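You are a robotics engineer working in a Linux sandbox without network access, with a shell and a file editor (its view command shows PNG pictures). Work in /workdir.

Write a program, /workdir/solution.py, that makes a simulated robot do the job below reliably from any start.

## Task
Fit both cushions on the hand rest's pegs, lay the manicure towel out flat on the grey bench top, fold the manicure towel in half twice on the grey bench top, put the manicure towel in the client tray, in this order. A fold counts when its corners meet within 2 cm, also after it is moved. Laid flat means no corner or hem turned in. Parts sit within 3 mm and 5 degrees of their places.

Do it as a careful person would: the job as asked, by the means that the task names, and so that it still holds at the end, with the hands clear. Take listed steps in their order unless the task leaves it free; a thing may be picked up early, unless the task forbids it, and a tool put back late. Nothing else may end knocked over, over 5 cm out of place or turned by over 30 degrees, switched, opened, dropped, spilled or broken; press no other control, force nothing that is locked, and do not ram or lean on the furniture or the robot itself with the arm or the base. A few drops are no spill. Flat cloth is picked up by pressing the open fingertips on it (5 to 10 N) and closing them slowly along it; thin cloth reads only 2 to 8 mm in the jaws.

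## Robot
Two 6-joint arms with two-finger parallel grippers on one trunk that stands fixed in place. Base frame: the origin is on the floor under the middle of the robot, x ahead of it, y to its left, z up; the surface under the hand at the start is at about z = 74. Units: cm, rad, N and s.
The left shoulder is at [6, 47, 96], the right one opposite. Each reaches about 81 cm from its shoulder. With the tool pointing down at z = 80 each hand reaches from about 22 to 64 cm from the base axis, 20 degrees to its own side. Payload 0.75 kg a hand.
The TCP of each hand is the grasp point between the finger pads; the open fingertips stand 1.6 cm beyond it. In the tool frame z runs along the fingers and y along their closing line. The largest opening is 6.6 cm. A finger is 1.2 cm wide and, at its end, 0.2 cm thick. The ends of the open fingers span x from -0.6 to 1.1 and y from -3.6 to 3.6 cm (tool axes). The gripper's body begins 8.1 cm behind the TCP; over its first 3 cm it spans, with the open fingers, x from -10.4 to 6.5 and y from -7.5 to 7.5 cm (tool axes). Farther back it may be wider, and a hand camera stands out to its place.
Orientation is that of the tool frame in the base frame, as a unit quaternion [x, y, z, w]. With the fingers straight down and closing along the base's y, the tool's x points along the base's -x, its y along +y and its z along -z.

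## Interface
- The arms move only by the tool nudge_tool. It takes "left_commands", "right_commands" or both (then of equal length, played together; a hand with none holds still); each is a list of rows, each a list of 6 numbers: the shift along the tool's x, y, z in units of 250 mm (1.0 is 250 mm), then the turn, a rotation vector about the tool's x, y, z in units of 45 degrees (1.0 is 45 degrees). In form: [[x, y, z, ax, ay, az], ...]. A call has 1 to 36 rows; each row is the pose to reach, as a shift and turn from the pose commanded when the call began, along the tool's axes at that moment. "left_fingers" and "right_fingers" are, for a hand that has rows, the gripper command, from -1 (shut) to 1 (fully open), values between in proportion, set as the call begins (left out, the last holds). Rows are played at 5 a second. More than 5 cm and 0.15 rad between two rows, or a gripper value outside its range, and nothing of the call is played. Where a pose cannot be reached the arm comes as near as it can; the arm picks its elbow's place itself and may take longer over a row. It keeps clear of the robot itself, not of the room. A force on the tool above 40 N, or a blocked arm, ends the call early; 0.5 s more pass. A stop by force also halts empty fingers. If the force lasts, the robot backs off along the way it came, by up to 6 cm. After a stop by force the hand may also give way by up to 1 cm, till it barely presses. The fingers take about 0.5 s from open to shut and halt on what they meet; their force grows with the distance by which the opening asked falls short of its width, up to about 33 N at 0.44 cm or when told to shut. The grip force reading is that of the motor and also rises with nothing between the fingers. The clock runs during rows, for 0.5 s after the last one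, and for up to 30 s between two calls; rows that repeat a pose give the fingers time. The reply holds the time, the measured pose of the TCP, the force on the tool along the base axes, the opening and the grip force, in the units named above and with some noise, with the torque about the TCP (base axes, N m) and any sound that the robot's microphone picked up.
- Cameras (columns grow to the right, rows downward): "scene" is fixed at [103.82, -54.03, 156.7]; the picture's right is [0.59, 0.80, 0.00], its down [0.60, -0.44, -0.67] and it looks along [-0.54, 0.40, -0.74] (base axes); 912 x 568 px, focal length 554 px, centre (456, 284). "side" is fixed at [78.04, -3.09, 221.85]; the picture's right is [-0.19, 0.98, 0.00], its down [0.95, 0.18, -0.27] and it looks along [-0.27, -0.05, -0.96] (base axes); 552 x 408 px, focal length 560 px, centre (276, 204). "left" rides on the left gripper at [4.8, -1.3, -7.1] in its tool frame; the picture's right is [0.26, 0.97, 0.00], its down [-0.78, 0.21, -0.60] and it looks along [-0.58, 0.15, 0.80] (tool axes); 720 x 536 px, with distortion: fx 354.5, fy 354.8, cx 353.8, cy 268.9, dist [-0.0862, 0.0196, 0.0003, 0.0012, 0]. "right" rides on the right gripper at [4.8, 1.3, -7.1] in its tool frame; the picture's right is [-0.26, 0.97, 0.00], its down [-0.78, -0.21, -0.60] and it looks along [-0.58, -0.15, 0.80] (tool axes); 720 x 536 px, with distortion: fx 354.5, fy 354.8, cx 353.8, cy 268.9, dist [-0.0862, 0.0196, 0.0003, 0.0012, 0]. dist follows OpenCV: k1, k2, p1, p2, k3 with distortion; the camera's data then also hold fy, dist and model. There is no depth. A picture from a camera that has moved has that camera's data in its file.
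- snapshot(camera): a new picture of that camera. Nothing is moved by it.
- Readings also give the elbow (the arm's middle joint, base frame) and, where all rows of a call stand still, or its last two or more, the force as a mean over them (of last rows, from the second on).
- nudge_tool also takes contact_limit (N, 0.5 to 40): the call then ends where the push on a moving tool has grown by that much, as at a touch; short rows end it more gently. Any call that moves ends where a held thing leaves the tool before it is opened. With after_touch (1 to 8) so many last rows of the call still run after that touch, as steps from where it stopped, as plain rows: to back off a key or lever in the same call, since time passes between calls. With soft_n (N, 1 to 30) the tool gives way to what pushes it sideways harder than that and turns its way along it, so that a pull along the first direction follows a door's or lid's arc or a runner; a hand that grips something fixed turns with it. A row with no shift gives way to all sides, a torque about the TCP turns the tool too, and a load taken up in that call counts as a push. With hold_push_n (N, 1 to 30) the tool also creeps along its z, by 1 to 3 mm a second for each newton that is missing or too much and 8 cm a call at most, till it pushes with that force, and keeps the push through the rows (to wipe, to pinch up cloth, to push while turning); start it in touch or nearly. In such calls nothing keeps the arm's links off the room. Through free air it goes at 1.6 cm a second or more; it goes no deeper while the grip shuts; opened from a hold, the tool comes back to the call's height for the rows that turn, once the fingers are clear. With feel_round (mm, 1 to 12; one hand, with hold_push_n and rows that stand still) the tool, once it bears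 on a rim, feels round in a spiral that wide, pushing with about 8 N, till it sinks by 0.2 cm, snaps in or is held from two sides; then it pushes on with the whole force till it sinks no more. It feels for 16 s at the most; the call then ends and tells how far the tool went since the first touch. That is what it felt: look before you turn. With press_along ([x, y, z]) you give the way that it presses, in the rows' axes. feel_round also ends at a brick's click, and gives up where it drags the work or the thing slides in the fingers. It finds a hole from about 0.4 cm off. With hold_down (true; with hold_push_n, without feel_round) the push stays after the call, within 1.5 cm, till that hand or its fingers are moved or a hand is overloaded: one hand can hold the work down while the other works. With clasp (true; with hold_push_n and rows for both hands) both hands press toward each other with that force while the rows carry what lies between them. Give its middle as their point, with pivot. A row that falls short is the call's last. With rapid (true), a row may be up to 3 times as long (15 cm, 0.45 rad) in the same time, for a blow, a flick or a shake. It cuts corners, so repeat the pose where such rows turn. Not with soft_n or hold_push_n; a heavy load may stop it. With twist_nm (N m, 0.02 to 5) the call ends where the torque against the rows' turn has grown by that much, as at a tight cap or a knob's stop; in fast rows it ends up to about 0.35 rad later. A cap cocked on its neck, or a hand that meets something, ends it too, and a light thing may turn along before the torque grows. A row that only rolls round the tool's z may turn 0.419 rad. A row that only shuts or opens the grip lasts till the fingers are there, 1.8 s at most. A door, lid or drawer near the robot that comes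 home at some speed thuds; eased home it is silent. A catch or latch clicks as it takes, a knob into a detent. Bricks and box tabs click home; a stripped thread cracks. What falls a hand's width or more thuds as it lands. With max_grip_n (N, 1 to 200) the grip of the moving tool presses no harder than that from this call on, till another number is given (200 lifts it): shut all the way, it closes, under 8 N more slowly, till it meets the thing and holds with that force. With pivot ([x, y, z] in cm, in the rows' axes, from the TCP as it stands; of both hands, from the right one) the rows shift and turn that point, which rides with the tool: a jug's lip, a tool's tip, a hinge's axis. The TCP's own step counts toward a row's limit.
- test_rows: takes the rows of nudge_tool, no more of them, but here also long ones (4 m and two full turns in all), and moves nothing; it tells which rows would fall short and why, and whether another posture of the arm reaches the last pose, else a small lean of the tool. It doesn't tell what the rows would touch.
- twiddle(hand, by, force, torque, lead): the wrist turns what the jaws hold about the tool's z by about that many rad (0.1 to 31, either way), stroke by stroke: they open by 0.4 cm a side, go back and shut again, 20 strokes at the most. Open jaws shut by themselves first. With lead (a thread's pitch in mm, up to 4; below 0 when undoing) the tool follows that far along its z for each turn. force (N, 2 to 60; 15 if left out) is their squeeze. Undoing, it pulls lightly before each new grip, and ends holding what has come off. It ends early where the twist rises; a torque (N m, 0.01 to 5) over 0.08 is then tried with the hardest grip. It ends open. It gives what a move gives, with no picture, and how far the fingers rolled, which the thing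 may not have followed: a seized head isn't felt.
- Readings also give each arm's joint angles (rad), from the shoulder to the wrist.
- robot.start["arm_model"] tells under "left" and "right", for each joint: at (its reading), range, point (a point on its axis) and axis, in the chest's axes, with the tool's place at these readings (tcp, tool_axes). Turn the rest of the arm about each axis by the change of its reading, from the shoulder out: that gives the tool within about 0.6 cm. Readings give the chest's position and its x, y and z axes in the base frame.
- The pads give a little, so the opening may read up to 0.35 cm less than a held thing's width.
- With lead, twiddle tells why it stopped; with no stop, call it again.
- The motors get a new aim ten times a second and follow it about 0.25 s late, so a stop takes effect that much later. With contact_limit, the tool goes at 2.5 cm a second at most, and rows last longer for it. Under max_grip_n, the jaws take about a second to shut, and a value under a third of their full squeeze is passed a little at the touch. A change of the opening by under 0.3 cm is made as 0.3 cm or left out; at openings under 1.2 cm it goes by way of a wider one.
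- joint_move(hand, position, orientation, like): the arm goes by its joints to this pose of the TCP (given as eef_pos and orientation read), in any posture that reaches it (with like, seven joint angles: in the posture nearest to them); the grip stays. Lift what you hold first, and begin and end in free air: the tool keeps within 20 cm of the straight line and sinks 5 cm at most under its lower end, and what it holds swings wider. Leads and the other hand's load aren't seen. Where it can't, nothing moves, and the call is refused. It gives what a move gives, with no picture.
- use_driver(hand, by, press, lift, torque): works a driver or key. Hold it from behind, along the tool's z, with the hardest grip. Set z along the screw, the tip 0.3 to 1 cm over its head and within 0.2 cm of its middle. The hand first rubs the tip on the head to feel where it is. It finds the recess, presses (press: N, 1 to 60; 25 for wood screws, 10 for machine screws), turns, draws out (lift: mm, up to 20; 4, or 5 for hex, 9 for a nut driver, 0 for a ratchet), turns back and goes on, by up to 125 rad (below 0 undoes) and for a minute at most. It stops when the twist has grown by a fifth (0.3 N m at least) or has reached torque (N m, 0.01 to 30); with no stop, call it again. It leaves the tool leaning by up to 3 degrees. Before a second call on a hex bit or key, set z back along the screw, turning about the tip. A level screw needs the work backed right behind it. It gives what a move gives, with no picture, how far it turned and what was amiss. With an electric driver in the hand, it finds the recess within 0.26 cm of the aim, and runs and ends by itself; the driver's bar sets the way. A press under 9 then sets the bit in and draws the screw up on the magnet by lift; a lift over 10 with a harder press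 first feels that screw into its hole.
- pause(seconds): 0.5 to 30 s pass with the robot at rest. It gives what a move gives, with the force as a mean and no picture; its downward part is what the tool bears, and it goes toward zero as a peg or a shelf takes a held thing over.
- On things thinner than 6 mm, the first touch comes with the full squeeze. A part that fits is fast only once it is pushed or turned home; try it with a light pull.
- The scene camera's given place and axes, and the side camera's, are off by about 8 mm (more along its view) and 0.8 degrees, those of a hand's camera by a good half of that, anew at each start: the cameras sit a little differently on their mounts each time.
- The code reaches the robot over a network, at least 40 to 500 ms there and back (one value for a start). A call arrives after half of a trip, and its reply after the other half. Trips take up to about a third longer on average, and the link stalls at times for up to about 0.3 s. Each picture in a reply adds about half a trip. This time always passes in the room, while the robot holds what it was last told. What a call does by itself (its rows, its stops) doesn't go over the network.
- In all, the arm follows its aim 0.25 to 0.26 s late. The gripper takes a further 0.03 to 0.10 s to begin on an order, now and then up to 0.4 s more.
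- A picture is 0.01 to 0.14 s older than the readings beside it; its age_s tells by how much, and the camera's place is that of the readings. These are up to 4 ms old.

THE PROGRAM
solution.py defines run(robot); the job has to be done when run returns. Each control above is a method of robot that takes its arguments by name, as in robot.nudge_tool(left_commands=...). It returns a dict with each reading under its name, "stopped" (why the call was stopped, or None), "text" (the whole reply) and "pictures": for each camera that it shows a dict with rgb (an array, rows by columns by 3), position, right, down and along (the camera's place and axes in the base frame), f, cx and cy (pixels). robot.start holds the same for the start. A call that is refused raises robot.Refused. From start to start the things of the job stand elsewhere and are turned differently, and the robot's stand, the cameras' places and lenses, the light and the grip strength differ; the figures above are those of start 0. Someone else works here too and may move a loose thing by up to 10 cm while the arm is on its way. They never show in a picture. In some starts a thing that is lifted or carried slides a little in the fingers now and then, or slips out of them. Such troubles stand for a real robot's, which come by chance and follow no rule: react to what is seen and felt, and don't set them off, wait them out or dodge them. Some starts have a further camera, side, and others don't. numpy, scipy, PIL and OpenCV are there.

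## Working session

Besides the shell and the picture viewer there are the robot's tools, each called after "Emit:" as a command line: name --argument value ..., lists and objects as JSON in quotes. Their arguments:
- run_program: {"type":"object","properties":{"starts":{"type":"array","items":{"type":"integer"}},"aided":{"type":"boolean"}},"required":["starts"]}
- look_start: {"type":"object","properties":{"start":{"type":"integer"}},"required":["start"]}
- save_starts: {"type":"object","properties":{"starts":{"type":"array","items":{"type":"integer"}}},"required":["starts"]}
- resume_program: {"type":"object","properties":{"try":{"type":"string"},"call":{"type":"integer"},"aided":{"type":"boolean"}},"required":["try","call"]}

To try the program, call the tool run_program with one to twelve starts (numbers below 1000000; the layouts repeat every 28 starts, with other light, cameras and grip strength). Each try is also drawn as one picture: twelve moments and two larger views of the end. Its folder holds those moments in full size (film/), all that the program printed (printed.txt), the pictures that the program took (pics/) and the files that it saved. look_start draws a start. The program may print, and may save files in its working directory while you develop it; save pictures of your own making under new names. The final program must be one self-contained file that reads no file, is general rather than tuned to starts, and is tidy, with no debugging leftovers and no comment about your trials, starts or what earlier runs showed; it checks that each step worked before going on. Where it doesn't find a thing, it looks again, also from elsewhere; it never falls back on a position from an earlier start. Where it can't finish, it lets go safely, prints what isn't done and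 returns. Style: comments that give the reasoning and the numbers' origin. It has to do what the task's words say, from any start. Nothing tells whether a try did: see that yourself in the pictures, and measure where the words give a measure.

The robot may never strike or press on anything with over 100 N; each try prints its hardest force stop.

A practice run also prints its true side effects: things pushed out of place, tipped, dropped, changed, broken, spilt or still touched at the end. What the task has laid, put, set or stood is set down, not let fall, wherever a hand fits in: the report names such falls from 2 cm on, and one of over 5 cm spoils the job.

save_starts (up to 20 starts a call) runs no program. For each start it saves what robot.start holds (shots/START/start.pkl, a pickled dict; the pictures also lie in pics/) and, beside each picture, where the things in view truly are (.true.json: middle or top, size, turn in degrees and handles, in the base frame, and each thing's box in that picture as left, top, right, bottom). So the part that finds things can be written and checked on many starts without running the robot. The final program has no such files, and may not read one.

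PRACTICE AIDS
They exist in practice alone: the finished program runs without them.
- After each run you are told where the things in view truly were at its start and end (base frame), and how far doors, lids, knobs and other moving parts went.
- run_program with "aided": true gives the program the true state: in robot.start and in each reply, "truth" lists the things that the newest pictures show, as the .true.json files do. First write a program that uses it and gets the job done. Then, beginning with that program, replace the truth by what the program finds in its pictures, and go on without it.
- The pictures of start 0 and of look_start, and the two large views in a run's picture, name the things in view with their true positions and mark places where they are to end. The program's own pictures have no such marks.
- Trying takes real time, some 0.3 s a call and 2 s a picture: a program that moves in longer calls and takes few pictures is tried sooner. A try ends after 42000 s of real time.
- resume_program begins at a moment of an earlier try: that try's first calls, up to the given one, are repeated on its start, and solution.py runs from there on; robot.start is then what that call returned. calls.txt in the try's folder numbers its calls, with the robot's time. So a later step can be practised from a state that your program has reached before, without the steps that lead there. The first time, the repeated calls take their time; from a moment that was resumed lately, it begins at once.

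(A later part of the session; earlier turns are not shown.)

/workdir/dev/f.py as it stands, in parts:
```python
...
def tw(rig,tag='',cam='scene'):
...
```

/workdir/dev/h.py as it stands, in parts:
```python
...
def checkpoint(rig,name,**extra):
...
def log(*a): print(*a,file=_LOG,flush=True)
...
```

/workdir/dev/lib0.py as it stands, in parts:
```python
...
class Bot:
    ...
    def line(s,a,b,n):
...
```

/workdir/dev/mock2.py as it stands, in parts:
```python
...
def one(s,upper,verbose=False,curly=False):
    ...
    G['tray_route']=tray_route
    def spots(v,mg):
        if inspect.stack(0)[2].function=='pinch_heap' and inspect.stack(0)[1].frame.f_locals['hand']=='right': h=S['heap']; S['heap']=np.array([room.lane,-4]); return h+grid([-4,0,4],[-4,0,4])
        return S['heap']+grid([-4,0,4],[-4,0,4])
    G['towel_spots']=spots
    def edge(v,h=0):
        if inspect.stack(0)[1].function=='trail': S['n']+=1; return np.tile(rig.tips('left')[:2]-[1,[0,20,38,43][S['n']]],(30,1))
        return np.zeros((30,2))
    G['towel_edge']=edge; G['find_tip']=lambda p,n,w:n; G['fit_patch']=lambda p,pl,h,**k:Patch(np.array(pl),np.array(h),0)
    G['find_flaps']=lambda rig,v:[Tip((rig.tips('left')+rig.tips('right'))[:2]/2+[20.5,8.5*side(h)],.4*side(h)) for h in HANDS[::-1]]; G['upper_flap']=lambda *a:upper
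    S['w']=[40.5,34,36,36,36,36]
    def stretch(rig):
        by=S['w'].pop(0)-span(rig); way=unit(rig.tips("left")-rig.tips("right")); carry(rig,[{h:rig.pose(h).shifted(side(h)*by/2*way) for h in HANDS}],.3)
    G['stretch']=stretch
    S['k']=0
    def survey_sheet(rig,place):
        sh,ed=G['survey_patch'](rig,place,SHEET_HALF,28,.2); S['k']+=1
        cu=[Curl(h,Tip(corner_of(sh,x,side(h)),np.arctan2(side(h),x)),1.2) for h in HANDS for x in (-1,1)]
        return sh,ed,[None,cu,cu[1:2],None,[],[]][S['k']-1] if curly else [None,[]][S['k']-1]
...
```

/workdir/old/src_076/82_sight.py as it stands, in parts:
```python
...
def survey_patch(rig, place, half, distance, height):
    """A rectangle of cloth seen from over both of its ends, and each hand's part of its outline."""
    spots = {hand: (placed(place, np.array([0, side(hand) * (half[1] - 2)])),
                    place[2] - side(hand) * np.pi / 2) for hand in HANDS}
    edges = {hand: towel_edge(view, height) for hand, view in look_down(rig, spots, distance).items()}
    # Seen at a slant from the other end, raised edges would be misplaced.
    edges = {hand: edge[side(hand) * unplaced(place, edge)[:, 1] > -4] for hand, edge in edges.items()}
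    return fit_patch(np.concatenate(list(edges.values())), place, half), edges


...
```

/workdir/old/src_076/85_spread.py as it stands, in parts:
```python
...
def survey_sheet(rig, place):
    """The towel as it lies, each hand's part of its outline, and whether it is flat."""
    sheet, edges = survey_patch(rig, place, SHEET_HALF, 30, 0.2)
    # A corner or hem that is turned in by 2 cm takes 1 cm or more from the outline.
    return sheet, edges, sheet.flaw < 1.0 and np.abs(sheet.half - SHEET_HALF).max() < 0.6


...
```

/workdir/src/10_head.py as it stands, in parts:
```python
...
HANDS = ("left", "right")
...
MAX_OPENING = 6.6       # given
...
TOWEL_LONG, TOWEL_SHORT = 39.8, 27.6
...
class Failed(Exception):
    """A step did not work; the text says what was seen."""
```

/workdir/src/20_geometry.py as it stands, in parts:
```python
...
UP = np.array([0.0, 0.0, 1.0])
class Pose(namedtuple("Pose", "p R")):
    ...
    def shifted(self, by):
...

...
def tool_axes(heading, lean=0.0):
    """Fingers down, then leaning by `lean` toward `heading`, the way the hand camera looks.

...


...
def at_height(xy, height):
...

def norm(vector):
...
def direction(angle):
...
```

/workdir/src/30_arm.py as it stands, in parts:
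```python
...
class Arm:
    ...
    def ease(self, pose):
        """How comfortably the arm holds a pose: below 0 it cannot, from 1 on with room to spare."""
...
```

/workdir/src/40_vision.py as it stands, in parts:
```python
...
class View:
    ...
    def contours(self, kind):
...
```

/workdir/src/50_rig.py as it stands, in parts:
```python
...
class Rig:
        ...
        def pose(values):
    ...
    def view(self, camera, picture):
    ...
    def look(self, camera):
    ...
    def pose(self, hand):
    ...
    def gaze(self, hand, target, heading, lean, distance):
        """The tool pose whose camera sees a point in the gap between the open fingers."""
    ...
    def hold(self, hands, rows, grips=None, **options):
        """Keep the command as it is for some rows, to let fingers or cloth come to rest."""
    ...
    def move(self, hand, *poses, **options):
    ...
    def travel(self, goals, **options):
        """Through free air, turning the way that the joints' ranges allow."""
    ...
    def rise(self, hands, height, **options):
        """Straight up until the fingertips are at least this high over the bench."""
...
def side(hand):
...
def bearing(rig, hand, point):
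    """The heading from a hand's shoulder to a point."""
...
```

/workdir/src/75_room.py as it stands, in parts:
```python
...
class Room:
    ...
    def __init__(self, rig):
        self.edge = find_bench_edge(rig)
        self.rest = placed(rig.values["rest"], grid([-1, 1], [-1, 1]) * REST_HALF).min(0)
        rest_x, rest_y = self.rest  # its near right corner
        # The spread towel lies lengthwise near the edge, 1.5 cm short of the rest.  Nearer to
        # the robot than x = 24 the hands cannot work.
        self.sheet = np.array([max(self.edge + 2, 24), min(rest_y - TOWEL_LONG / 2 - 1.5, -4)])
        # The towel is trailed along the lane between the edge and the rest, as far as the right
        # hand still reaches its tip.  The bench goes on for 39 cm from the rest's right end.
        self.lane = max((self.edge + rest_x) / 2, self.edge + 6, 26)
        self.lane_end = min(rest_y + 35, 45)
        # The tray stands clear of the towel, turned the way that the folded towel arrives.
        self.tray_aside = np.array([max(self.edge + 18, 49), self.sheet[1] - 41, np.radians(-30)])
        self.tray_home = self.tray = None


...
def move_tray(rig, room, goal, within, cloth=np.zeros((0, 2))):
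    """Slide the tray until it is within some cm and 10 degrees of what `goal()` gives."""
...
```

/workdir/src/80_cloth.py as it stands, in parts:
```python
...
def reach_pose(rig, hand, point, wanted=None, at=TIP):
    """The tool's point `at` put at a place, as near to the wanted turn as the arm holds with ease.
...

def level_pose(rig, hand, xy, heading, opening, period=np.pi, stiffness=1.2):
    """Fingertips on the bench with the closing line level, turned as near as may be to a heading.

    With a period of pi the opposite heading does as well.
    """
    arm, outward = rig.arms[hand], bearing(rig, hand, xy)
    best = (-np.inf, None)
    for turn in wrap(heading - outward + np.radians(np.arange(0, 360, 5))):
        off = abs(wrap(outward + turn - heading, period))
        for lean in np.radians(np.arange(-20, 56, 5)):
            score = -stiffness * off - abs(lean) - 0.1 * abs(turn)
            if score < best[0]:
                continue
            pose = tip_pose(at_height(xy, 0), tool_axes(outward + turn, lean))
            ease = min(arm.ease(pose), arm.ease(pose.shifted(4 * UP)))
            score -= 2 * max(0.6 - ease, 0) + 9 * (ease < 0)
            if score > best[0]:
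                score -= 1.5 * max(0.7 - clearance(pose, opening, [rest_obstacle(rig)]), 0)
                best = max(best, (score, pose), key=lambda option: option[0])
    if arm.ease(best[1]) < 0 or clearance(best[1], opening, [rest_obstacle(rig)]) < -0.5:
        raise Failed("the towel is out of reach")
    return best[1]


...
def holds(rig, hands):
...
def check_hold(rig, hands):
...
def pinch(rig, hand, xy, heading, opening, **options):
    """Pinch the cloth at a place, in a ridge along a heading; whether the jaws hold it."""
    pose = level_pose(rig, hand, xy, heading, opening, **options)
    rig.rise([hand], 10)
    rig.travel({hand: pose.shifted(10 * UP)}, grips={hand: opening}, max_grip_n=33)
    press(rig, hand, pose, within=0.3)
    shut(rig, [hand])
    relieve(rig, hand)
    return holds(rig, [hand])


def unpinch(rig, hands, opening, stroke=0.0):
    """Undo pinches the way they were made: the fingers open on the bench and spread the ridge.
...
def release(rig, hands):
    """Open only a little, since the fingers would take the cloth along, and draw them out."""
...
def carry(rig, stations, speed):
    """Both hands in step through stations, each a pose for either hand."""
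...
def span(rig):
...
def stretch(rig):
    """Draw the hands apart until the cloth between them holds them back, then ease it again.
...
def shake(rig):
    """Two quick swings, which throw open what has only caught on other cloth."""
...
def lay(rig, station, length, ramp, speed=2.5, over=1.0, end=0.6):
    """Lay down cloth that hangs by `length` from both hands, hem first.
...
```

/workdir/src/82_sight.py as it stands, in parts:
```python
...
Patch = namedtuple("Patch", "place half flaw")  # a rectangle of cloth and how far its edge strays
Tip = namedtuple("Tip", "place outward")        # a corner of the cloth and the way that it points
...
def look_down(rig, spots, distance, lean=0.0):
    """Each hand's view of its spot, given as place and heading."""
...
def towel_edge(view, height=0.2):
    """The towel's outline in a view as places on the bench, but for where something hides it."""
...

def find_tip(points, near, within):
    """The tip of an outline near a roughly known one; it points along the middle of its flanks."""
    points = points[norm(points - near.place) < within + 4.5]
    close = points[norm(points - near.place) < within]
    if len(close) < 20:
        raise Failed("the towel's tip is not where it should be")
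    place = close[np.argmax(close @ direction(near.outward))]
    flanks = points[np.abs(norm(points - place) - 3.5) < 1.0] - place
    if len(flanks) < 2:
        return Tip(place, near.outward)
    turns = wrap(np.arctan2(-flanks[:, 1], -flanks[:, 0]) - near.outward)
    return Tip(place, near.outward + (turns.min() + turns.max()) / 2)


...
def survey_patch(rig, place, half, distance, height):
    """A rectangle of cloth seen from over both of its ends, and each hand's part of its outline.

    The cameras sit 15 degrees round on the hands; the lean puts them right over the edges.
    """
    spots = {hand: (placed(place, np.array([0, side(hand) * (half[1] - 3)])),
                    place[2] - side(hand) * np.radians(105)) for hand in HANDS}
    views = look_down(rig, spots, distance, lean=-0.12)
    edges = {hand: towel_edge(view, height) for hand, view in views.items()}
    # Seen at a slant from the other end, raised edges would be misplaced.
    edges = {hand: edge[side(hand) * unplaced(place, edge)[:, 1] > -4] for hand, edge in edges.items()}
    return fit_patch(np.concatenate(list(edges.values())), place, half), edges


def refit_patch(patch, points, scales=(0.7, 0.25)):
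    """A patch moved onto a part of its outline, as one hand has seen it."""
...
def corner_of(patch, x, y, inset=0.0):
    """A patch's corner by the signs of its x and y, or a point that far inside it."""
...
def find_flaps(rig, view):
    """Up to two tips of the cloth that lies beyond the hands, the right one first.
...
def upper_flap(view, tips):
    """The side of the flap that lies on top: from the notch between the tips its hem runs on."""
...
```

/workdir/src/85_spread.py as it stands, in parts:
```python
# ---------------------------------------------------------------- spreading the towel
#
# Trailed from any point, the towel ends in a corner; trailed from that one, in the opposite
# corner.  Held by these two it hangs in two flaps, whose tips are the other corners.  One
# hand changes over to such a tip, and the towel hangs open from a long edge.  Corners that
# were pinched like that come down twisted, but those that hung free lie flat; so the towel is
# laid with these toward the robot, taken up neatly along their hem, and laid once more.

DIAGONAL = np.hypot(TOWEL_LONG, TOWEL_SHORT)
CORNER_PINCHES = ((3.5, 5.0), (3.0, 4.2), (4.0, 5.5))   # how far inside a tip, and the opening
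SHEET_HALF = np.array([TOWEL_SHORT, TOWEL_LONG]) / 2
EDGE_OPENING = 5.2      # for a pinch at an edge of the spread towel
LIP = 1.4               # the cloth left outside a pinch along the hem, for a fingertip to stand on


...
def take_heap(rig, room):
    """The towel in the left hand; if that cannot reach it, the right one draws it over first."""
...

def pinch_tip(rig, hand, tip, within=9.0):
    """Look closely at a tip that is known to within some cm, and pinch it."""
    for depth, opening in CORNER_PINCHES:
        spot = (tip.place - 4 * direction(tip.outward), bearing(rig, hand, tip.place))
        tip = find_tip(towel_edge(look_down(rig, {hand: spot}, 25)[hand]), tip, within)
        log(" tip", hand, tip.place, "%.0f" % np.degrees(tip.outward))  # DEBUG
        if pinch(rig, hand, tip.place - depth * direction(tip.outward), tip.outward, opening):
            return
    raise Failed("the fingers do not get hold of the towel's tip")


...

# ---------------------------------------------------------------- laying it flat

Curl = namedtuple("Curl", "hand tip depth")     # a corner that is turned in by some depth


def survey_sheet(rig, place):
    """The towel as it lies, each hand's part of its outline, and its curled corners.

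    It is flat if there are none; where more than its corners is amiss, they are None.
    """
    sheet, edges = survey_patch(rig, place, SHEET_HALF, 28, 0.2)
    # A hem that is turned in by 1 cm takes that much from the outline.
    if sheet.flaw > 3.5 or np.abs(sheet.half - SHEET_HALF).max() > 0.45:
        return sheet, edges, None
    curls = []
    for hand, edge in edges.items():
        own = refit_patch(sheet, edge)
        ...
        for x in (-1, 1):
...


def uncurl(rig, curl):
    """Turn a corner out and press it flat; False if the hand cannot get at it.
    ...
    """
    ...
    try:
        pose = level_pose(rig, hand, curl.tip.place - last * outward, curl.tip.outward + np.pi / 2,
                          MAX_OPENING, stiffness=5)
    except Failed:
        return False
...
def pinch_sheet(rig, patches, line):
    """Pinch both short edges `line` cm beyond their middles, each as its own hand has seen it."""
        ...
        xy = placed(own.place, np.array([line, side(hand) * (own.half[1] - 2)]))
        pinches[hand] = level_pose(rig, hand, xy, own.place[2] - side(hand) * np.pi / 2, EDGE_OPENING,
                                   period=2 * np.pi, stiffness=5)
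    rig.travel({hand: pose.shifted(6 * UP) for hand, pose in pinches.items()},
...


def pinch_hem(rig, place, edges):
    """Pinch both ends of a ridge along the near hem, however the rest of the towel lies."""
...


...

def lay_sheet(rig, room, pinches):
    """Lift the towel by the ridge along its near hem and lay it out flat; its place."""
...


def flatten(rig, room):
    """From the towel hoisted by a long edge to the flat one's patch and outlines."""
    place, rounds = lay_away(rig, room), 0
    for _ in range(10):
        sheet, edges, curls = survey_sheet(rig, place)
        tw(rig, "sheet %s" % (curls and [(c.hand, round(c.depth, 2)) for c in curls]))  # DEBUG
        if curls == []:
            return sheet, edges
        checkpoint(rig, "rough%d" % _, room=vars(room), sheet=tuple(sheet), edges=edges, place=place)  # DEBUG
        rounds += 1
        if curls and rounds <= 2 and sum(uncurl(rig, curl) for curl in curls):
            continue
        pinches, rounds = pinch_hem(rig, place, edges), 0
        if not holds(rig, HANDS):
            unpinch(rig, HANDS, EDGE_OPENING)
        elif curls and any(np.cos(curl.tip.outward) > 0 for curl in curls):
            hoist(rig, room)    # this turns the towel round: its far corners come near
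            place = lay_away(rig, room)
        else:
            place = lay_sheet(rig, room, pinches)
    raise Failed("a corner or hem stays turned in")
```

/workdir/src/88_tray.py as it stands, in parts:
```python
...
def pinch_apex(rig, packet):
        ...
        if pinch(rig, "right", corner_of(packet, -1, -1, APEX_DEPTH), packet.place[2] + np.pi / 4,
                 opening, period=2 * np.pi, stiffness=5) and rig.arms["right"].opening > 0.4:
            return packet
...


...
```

```bash
cd /workdir; mkdir -p old/src_077; cp src/* old/src_077/; python3 - <<'EOF'
import re
p='src/85_spread.py'; s=open(p).read()
head_end=s.index('DIAGONAL = ')
s='''# ---------------------------------------------------------------- spreading the towel
#
# Hung from any point, the towel ends below in a corner; hung from that one, in the opposite
# corner.  Held by these two it hangs in two flaps, whose tips are the other corners.  One
# hand changes over to such a tip, and the towel hangs open from a long edge.

'''+s[head_end:]
s=s.replace('''DIAGONAL = np.hypot(TOWEL_LONG, TOWEL_SHORT)
''','')
s=s.replace('''SHEET_HALF = np.array([TOWEL_SHORT, TOWEL_LONG]) / 2
EDGE_OPENING = 5.2      # for a pinch at an edge of the spread towel
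LIP = 1.4               # the cloth left outside a pinch along the hem, for a fingertip to stand on
''','''# The hands' headings that leave the cloth between them untwisted.  It leaves a pinched corner
# at the back of the left hand and at the front of the right one.
BY_DIAGONAL = {"left": np.pi / 2, "right": np.pi / 2}
BY_LONG_EDGE = {"left": np.pi / 4, "right": 3 * np.pi / 4}
BY_HEM = {"left": -np.pi / 2, "right": np.pi / 2}
''')
a=s.index('def pinch_tip('); b=s.index('# ---------------------------------------------------------------- laying it flat')
s=s[:a]+'''def pinch_tip(rig, hand, tip, within=9.0, lean=0.0):
    """Look closely at a tip that is known to within some cm, and pinch it."""
    for depth, opening in CORNER_PINCHES:
        spot = (tip.place - 4 * direction(tip.outward), bearing(rig, hand, tip.place))
        tip = find_tip(towel_edge(look_down(rig, {hand: spot}, 25, lean / 2)[hand]), tip, within)
        log(" tip", hand, tip.place, "%.0f" % np.degrees(tip.outward))  # DEBUG
        heading = tip.outward if hand == "left" else tip.outward + np.pi
        if pinch(rig, hand, tip.place - depth * direction(tip.outward), heading, opening, lean=lean):
            return
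    raise Failed("the fingers do not get hold of the towel's tip")


def dip(rig, room, heading):
    """Hang the towel from the left hand and draw its lowest tip out along the lane.

    The tip touches on a shallow ramp, so that it trails flat and clear of the other cloth,
    which still hangs.  Returns the hanging length and that tip.
    """
    def hold_at(y, height):
        return reach_pose(rig, "left", at_height((room.lane, y), height), tool_axes(heading))
    rig.rise(HANDS, 14, speed=2)
    level_views = (rig.gaze("right", at_height((room.lane, -6), 12), np.radians(angle), lean, 36)
                   for lean in (0.95, 0.8) for angle in (90, 105, 120))
    rig.travel({"left": hold_at(-6, 52),
                "right": max(level_views, key=lambda pose: min(rig.arms["right"].ease(pose), 0.5))},
               grips={"right": MAX_OPENING})
    rig.hold(["left"], 4)
    check_hold(rig, ["left"])
    length = hanging_length(rig.look("right"), rig.tips("left"))
    if length < 36:     # the view is true only near the camera's own height
        rig.move("left", hold_at(-6, length + 11))
        length = hanging_length(rig.look("right"), rig.tips("left"))
    tw(rig, "hang %.1f" % length)  # DEBUG
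    rig.move("left", hold_at(-6, length + 1.5), *[hold_at(y, max(length - drop, 3)) for y, drop in
                                                 ((4, 3.2), (14, 8), (19, 8.5))], speed=2.5)
    check_hold(rig, ["left"])
    edge = towel_edge(rig.look("right"))
    tw(rig, "dipped")  # DEBUG
    if len(edge) < 20:
        raise Failed("the trailing towel is not to be seen")
    return length, Tip(edge[edge[:, 1].argmin()], -np.pi / 2)


def take_diagonal(rig, room, by_tip):
    """From a hold in the left hand, on a tip or anywhere, to two opposite corners."""
    for count in range(7):
        length, tip = dip(rig, room, BY_DIAGONAL["left"] if by_tip else -np.pi / 2)
        log("dip", count, tip.place, "%.1f" % length)  # DEBUG
        # Pinched at a corner the towel hangs by 42 to 44 cm, at the middle of an end by 38.
        if by_tip and length > 41 - 0.5 * count:
            pinch_tip(rig, "right", tip, lean=0.6)
            return
        end = (room.lane, min(19 + 0.8 * (length - 8), room.lane_end))
        rig.move("left", reach_pose(rig, "left", at_height(end, 1.2), rig.pose("left").R), speed=2.5)
        if not by_tip:
            move_tray(rig, room, lambda: room.tray_aside, 2.0)
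            tw(rig, "tray aside")  # DEBUG
        release(rig, ["left"])
        pinch_tip(rig, "left", tip)
        by_tip = True
    raise Failed("the towel does not hang from a corner")


def corner_station(rig, middle, width, headings):
    """Both hands' poses for holding two corners on either side of a point."""
    return {hand: reach_pose(rig, hand, middle + [0, side(hand) * width / 2, 0], tool_axes(headings[hand]))
            for hand in HANDS}


def hoist(rig, room, headings):
    """Lift the towel clear of the bench with both hands and pull it taut; their distance."""
    width = min(span(rig) - 0.5, 34)
    rig.rise(HANDS, 15, speed=2)
    rig.travel(corner_station(rig, at_height(room.sheet + [9, 0], 36), width, headings), speed=2)
    stretch(rig)
    tw(rig, "  up %.1f" % span(rig))  # DEBUG
    return span(rig)


def shake_out(rig, end, way, headings, slack, short=0.0):
    """Shake the hoisted towel and lay it down, going `way` along x.

    It hangs by 22 cm both from a diagonal and from a long edge.  The hands stop `short`
    before and over their end.
    """
    def station(distance, height):
        middle = at_height(end - [way * max(distance, short), 0], max(height, short))
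        return corner_station(rig, middle, width, headings)
    width = span(rig) - slack
    shake(rig)
    lay(rig, station, 22, ramp=8 - 2 * min(way, 0), speed=3.2)


def change_over(rig, room):
    """Lay down the towel that hangs from its diagonal, and move one hand to the upper flap's tip.

    False if it shows no flaps.
    """
    end = np.array([max(room.edge + 4.5, 27.5), room.sheet[1]])
    shake_out(rig, end, -1, BY_DIAGONAL, slack=1.5)
    views = {camera: rig.look(camera) for camera in rig.fixed_cameras}
    found = max((find_flaps(rig, view) for view in views.values()), key=len)
    checkpoint(rig, "M", room=vars(room))  # DEBUG
    if not found:
        return False
    if len(found) == 1:
        hand, tip = "left" if found[0].place[1] > end[1] else "right", found[0]
    else:
        tips = {"right": found[0], "left": found[1]}
        hand = upper_flap(views["scene"], tips)
        tip = tips[hand]
    log("upper", hand)  # DEBUG
    if hand == "left":  # its flap is hard to reach: draw it up to 5 cm short of the rest
        closer = np.array([0, np.clip(end[1] + 16.5 - tip.place[1], 0, 8)])
        carry(rig, [{h: rig.pose(h).shifted(np.r_[closer, 0.3]) for h in HANDS}], 1.5)
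        tip = Tip(tip.place + closer, tip.outward)
    release(rig, [hand])
    pinch_tip(rig, hand, tip, within=5)
    tw(rig, "adjacent")  # DEBUG
    return True


def take_long_edge(rig, room):
    """From a heap to the towel hoisted by the two ends of a long edge.

    Pinched 3.5 cm inside its corners, the diagonal spans up to 41.4 cm, a long edge 34.8 and
    a short one 22.6; the bend round the fingers takes up a little of that.
    """
    take_heap(rig, room)
    for count in range(5):
        take_diagonal(rig, room, by_tip=count > 0)
        checkpoint(rig, "diag", room=vars(room))  # DEBUG
        if hoist(rig, room, BY_DIAGONAL) > 35 and change_over(rig, room):
            if hoist(rig, room, BY_LONG_EDGE) > 28.5:
                return
        rig.hold(["right"], 3, {"right": MAX_OPENING})
        rig.move("right", rig.pose("right").shifted([0, -12, 6]))
    raise Failed("the hands do not get the ends of a long edge")


'''+s[b:]
s=s.replace('''# ---------------------------------------------------------------- laying it flat

Curl = ''','''# ---------------------------------------------------------------- laying it flat
#
# Corners that hung free come down flat, those that were pinched anyhow do not.  So the towel
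# is laid with its free hem near the robot, taken up neatly along that hem and laid once more.

SHEET_HALF = np.array([TOWEL_SHORT, TOWEL_LONG]) / 2
EDGE_OPENING = 5.2      # for a pinch at an edge of the spread towel
LIP = 1.4               # the cloth left outside a pinch along the hem, for a fingertip to stand on
Curl = ''')
s=s.replace("SHEET_HALF, 28, 0.2)","SHEET_HALF, 30, 0.2)")
s=s.replace("""                          MAX_OPENING, stiffness=5)
    except""","""                          MAX_OPENING, period=np.pi, stiffness=5)
    except""")
s=s.replace("""EDGE_OPENING,
                                   period=2 * np.pi, stiffness=5)""","""EDGE_OPENING,
                                   stiffness=5)""")
a=s.index('def pinch_hem('); b=s.index('def lay_sheet(')
s=s[:a]+'''def near_corners(edges):
    """For each hand the whole towel as its near corner suggests, and whether that hem is flat."""
    patches, flat = {}, True
    for hand, edge in edges.items():
        signs = np.array([-1, side(hand)])
        tip = edge[np.argmax(edge @ signs)]
        guess = Patch(np.r_[tip - signs * SHEET_HALF, 0], SHEET_HALF, np.inf)
        own = refit_patch(guess, edge[norm(edge - tip) < 11], scales=(2, 0.7, 0.25))
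        square = own.flaw < 1.0 and abs(own.place[2]) < 0.5
        patches[hand], flat = own if square else guess, flat and square
    hem = norm(corner_of(patches["left"], -1, 1) - corner_of(patches["right"], -1, -1))
    log("  hem %.1f" % hem, flat)  # DEBUG
    if hem < 24:
        raise Failed("the towel has not opened out")
    return patches, flat and abs(hem - TOWEL_LONG) < 2


def lay_away(rig, room, headings):
    """Lay the hoisted towel down with its free hem near the robot; its place."""
    hem = np.array([max(room.edge + 6, 28), room.sheet[1] - 1.5])
    # Stopping short keeps the left gripper's body over the cushions.
    shake_out(rig, hem + [22, 0], 1, headings, slack=0.5, short=4)
    release(rig, HANDS)
    return np.r_[hem + [SHEET_HALF[0], 0], 0]


'''+s[b:]
a=s.index('def flatten(')
s=s[:a]+'''def flatten(rig, room):
    """From the towel hoisted by a long edge to the flat one's patch and outlines."""
    place, rounds = lay_away(rig, room, BY_LONG_EDGE), 0
    for _ in range(12):
        sheet, edges, curls = survey_sheet(rig, place)
        tw(rig, "sheet %s" % (curls and [(c.hand, round(c.depth, 2)) for c in curls]))  # DEBUG
        if curls == []:
            return sheet, edges
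        checkpoint(rig, "rough%d" % _, room=vars(room), sheet=tuple(sheet), edges=edges, place=place)  # DEBUG
        rounds += 1
        if curls and rounds <= 2 and sum(uncurl(rig, curl) for curl in curls):
            continue
        patches, flat_hem = near_corners(edges)
        pinches, rounds = pinch_sheet(rig, patches, LIP + EDGE_OPENING / 2 - SHEET_HALF[0]), 0
        if not holds(rig, HANDS):
            unpinch(rig, HANDS, EDGE_OPENING)
        elif flat_hem and not any(np.cos(curl.tip.outward) < 0 for curl in curls or []):
            place = lay_sheet(rig, room, pinches)
        else:
            hoist(rig, room, BY_HEM)    # this turns the towel round: its far corners come near
            place = lay_away(rig, room, BY_HEM)
    raise Failed("a corner or hem stays turned in")


'''
open(p,'w').write(s)

p='src/82_sight.py'; s=open(p).read()
s=s.replace("(half[1] - 3)","(half[1] - 2)")
s=s.replace('''def find_tip(''','''def hanging_length(view, top):
    """How far the towel hangs below a point, seen from the side; rays count at the plumb line."""
    rays = view.rays(max(view.contours("towel"), key=len, default=np.zeros((0, 2))))
    reach = rays[:, :2] @ (top - view.pose.p)[:2] / norm(rays[:, :2]) ** 2
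    points = view.pose.p + reach[:, None] * rays
    heights = points[norm((points - top)[:, :2]) < 15, 2]
    if len(heights) < 20:
        raise Failed("the hanging towel is not to be seen")
    return top[2] - heights.min()


def find_tip(''')
if not s.endswith('\n\n\n'): s=s.rstrip('\n')+'\n\n\n'
open(p,'w').write(s)

p='src/80_cloth.py'; s=open(p).read()
s=s.replace('''def level_pose(rig, hand, xy, heading, opening, period=np.pi, stiffness=1.2):
    """Fingertips on the bench with the closing line level, turned as near as may be to a heading.

    With a period of pi the opposite heading does as well.
    """''','''def level_pose(rig, hand, xy, heading, opening, lean=0.0, period=2 * np.pi, stiffness=1.5):
    """Fingertips on the bench with the closing line level, as near as may be to a heading and lean.

    With a period of pi the opposite heading does as well.
    """''')
s=s.replace('''        for lean in np.radians(np.arange(-20, 56, 5)):
            score = -stiffness * off - abs(lean) - 0.1 * abs(turn)''','''        for slant in np.radians(np.arange(-20, 56, 5)):
            score = -stiffness * off - abs(slant - lean) - 0.1 * abs(turn)''')
s=s.replace("tool_axes(outward + turn, lean))","tool_axes(outward + turn, slant))")
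s=s.replace("rig.travel({hand: pose.shifted(10 * UP)}, grips={hand: opening}, max_grip_n=33)","rig.travel({hand: pose.shifted(5 * UP - 6 * pose.R[:, 2])}, grips={hand: opening}, max_grip_n=33)")
open(p,'w').write(s)
p='src/88_tray.py'; s=open(p).read()
s=s.replace("opening, period=2 * np.pi, stiffness=5)","opening, stiffness=5)")
open(p,'w').write(s)

p='dev/mock2.py'; s=open(p).read()
s=s.replace("""if inspect.stack(0)[1].function=='trail': S['n']+=1; return np.tile(rig.tips('left')[:2]-[1,[0,20,38,43][S['n']]],(30,1))""","""if inspect.stack(0)[1].function=='dip': S['n']+=1; return np.tile(rig.tips('left')[:2]-[1,16],(30,1))""")
s=s.replace("G['towel_edge']=edge;","G['hanging_length']=lambda v,t:[22,37,43,43,43][S['n']]; G['near_corners']=lambda e:({h:Patch(S['pl'],SHEET_HALF,0) for h in HANDS},S['k']!=1 or not curly); G['towel_edge']=edge;")
s=s.replace("sh,ed=G['survey_patch'](rig,place,SHEET_HALF,28,.2); S['k']+=1","sh,ed=G['survey_patch'](rig,place,SHEET_HALF,30,.2); S['k']+=1; S['pl']=place")
s=s.replace("Tip((rig.tips('left')+rig.tips('right'))[:2]/2+[20.5,8.5*side(h)],.4*side(h))","Tip((rig.tips('left')+rig.tips('right'))[:2]/2+[20.5,8.5*side(h)],.18*side(h))")
open(p,'w').write(s)
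EOF
grep -n "DIAGONAL\b" src/*.py | grep -v BY_; (python3 dev/mock2.py 0l 5 4lc & python3 dev/mock2.py 14lc 7lc 1lc 0 > /tmp/m2.txt; wait; cat /tmp/m2.txt) 2>&1 | cut -c1-170
```

```text
  strip at [34.8 -3.5] ease 0.41
0 left x0 34 yb -10 ok sim 582 calls 289 cpu 2
     0.54 rest left press<pinch_sheet<first_fold
     0.06 hands press<pinch_strip<second_fold
  strip at [33.4 -2.9] ease 0.55
5 right x0 29 yb -10 ok sim 599 calls 289 cpu 2
     0.09 hands press<pinch_strip<second_fold
  strip at [33.4 -3.3] ease 0.53
4 left x0 29 yb -20 ok sim 818 calls 411 cpu 4
     0.35 bench left press<pinch<pinch_tip
     0.27 bench left bear<press<pinch
     0.38 bench left shut<pinch<pinch_tip
     0.38 bench left bear<relieve<pinch
     -0.09 ease left bear<uncurl<<genexpr>
     -0.09 ease left bear<relieve<hover
     0.00 no uncurl left 45 <genexpr><flatten
     0.39 rest left settle<press<pinch_sheet
     -0.12 rest left press<pinch_sheet<first_fold
     0.22 rest left bear<press<pinch_sheet
     0.65 rest left shut<pinch_sheet<first_fold
     0.10 hands press<pinch_strip<second_fold
  strip at [33.4 -2.8] ease 0.53
14 left x0 14 yb -5 ok sim 737 calls 372 cpu 3
     -0.28 ease left take_diagonal<take_long_edge
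     -0.28 ease left release<take_diagonal<take_long_edge
     0.09 rest left lay_sheet<flatten
     0.09 hands press<pinch_strip<second_fold
  strip at [32.6 -5.3] ease 0.21
7 left x0 19 yb -10 ok sim 793 calls 399 cpu 3
     0.53 bench left press<pinch<pinch_tip
     0.48 bench left bear<press<pinch
     0.59 bench left shut<pinch<pinch_tip
     0.59 bench left bear<relieve<pinch
     0.00 no uncurl left 45 <genexpr><flatten
     0.44 rest left lay_sheet<flatten
     -0.23 ease left pinch_strip<second_fold
     0.06 hands press<pinch_strip<second_fold
     -0.32 ease left part_hands<second_fold
     -0.11 ease left park<second_fold
  strip at [30.2 -4.9] ease 0.09
1 left x0 24 yb -15 ok sim 784 calls 390 cpu 3
     0.00 no uncurl left 45 <genexpr><flatten
     -0.22 ease right bear<press<pinch_strip
     -0.37 ease left pinch_strip<second_fold
     -0.11 ease left settle<press<pinch_strip
     -0.21 ease left bear<press<pinch_strip
     -0.10 ease right pinch_strip<second_fold
     -0.10 ease right bear<relieve<hover
     -0.06 ease left shut<pinch_strip<second_fold
     -0.24 ease left lay<second_fold
     -0.44 ease left release<second_fold
  strip at [34.8 -3.5] ease 0.41
0 right x0 34 yb -10 ok sim 581 calls 288 cpu 2
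     0.54 rest left press<pinch_sheet<first_fold
     0.06 hands press<pinch_strip<second_fold
```

```bash
cd /workdir; python3 - <<'EOF'
p='src/80_cloth.py'; s=open(p).read()
s=s.replace("""        for slant in np.radians(np.arange(-20, 56, 5)):""","""        for slant in np.radians(np.arange(-20, 46, 5)):     # at 57 the body would touch""")
open(p,'w').write(s)
p='src/85_spread.py'; s=open(p).read()
s=s.replace("""        length, tip = dip(rig, room, BY_DIAGONAL["left"] if by_tip else -np.pi / 2)
""","""        heading = BY_DIAGONAL["left"] if by_tip else -np.pi / 2
        length, tip = dip(rig, room, heading)
""")
s=s.replace("""at_height(end, 1.2), rig.pose("left").R)""","""at_height(end, 1.2), tool_axes(heading))""")
open(p,'w').write(s)
p='src/75_room.py'; s=open(p).read()
s=s.replace("self.edge + 6, 26)","self.edge + 6, 28)")
s=s.replace("""        # The towel is trailed along the lane between the edge and the rest, as far as the right
        # hand still reaches its tip.  The bench goes on for 39 cm from the rest's right end.
""","""        # The towel is trailed along the lane between the edge and the rest.  The bench goes on
        # for 39 cm from the rest's right end.
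""")
open(p,'w').write(s)
EOF
(python3 dev/mock2.py 0l 4l & python3 dev/mock2.py 14l 7l  > /tmp/m2.txt; wait; cat /tmp/m2.txt) 2>&1 | cut -c1-170; ./b.sh dev/h.py dev/f.py
```

```text
  strip at [34.8 -3.5] ease 0.41
0 left x0 34 yb -10 ok sim 582 calls 289 cpu 2
     0.54 rest left press<pinch_sheet<first_fold
     0.06 hands press<pinch_strip<second_fold
  strip at [33.4 -3.3] ease 0.53
4 left x0 29 yb -20 ok sim 594 calls 290 cpu 3
     0.39 rest left settle<press<pinch_sheet
     -0.12 rest left press<pinch_sheet<first_fold
     0.22 rest left bear<press<pinch_sheet
     0.65 rest left shut<pinch_sheet<first_fold
     0.10 hands press<pinch_strip<second_fold
  strip at [33.4 -2.8] ease 0.53
14 left x0 14 yb -5 ok sim 533 calls 260 cpu 2
     0.09 rest left lay_sheet<flatten
     0.09 hands press<pinch_strip<second_fold
  strip at [32.6 -5.3] ease 0.21
7 left x0 19 yb -10 ok sim 574 calls 276 cpu 2
     0.44 rest left lay_sheet<flatten
     -0.23 ease left pinch_strip<second_fold
     0.06 hands press<pinch_strip<second_fold
     -0.32 ease left part_hands<second_fold
     -0.11 ease left park<second_fold
```

Emit:
run_program --starts '[5,0,26]' --aided true

```text
start 5: the program ran to its end; ended at 942 s after 587 calls; force stops 0; side effects: none; picture: runs/078_start5/film.png
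truly, at the start (base frame, cm): cushion middle [39.5, 39.2, 75.8], turned 127.0 degrees; cushion middle [43.4, 11.7, 75.8], turned -27.0 degrees; manicure towel middle [51.1, -9.8, 76.1], its own corners [[51.1, 1.2, 74.1], [40.4, -8.0, 74.5], [57.4, -20.4, 74.1], [57.5, -4.6, 75.6]], 27% lying open; grey bench top top [58.0, -10.0, 74.0], turned -90.0 degrees; tray top [44.2, -34.8, 74.4], turned -88.0 degrees; hand rest middle [54.0, 24.5, 77.1], turned -90.0 degrees; client tray middle [44.2, -34.8, 75.1], turned -88.0 degrees
truly, at the end (base frame, cm): cushion middle [54.2, 29.0, 80.8], turned -91.0 degrees; cushion middle [54.1, 20.0, 80.8], turned -91.0 degrees; manicure towel middle [43.8, -34.3, 74.9], its own corners [[34.8, -27.2, 74.6], [34.5, -28.6, 75.3], [33.7, -28.5, 75.3], [34.6, -27.7, 74.8]], 26% lying open; grey bench top top [58.0, -10.0, 74.0], turned -90.0 degrees; tray top [44.5, -35.1, 74.4], turned -90.0 degrees; client tray middle [44.5, -35.1, 75.1], turned -90.0 degrees; hand rest middle [54.1, 24.5, 77.1], turned -91.0 degrees
Starting over with the towel: the hanging towel is not to be seen
Starting over with the towel: the hanging towel is not to be seen
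Starting over with the towel: the hanging towel is not to be seen
   [522] STOP stopped in row 5 (right hand): the held thing left the tool; the commanded pose is now the measured one

start 0: the program ran to its end; ended at 1007 s after 593 calls; force stops 0; side effects: none; picture: runs/078_start0/film.png
truly, at the start (base frame, cm): cushion middle [41.9, 29.2, 75.8], turned 138.0 degrees; cushion middle [49.0, 9.1, 75.8], turned -28.0 degrees; manicure towel middle [46.2, -9.8, 76.1], its own corners [[46.4, -2.0, 74.1], [36.1, -8.7, 74.1], [50.8, -13.9, 74.4], [48.3, -3.2, 77.5]], 23% lying open; grey bench top top [63.0, -10.0, 74.0], turned -90.0 degrees; tray top [50.3, -44.0, 74.4], turned -98.0 degrees; hand rest middle [59.0, 24.5, 77.1], turned -90.0 degrees; client tray middle [50.3, -44.0, 75.1], turned -98.0 degrees
truly, at the end (base frame, cm): cushion middle [59.2, 28.9, 80.8], turned 90.0 degrees; cushion middle [59.1, 19.9, 80.8], turned -91.0 degrees; manicure towel middle [41.0, -8.5, 74.5], its own corners [[45.8, 1.8, 74.4], [45.0, 2.3, 74.4], [45.0, 2.2, 74.8], [46.2, 1.3, 74.1]], 26% lying open; grey bench top top [63.0, -10.0, 74.0], turned -90.0 degrees; tray top [50.8, -46.6, 74.4], turned -119.0 degrees; client tray middle [50.8, -46.6, 75.1], turned -119.0 degrees; hand rest middle [59.1, 24.4, 77.1], turned -91.0 degrees
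   [468] left hand out of reach, approached as far as the arm can
   [469] left hand out of reach, approached as far as the arm can
   [470] left hand out of reach, approached as far as the arm can
   [471] left hand out of reach, approached as far as the arm can
   [472] left hand out of reach, approached as far as the arm can
   [473] left hand out of reach, approached as far as the arm can
   [474] left hand out of reach, approached as far as the arm can
   [475] left hand out of reach, approached as far as the arm can
   [478] left hand out of reach, approached as far as the arm can
   [479] left hand out of reach, approached as far as the arm can
   [480] left hand out of reach, approached as far as the arm can
   [481] left hand out of reach, approached as far as the arm can
   [491] left hand out of reach, approached as far as the arm can
   [513] left hand out of reach, approached as far as the arm can
   [516] STOP stopped in row 4 (left hand): the held thing left the tool; the commanded pose is now the measured one
Starting over with the towel: the fingers do not get hold of the folded towel
EXC Abort()

start 26: the program ran to its end; ended at 853 s after 501 calls; force stops 0; side effects: none; picture: runs/078_start26/film.png
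truly, at the start (base frame, cm): cushion middle [44.8, 32.4, 75.8], turned -139.0 degrees; cushion middle [39.0, 10.6, 75.8], turned -28.0 degrees; manicure towel middle [43.2, -20.2, 76.0], its own corners [[41.5, -13.9, 74.1], [33.7, -24.3, 75.5], [49.4, -22.3, 74.1], [42.1, -13.2, 77.0]], 24% lying open; grey bench top top [58.0, -20.0, 74.0], turned -90.0 degrees; tray top [48.4, -59.8, 74.4], turned -69.0 degrees; hand rest middle [54.0, 14.5, 77.1], turned -90.0 degrees; client tray middle [48.4, -59.8, 75.1], turned -69.0 degrees
truly, at the end (base frame, cm): cushion middle [54.3, 18.9, 80.8], turned 89.0 degrees; cushion middle [54.2, 9.8, 80.8], turned -91.0 degrees; manicure towel middle [46.6, -16.1, 74.2], its own corners [[52.3, 3.1, 75.1], [52.2, -33.9, 75.8], [33.2, -35.5, 74.1], [36.3, 1.9, 74.1]], 80% lying open; grey bench top top [58.0, -20.0, 74.0], turned -90.0 degrees; tray top [49.2, -57.4, 74.4], turned -119.0 degrees; hand rest middle [54.3, 14.4, 77.1], turned -91.0 degrees; client tray middle [49.2, -57.4, 75.1], turned -119.0 degrees
Trying again: the cushion has been moved
Starting over with the towel: the hanging towel is not to be seen
EXC Abort()
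```

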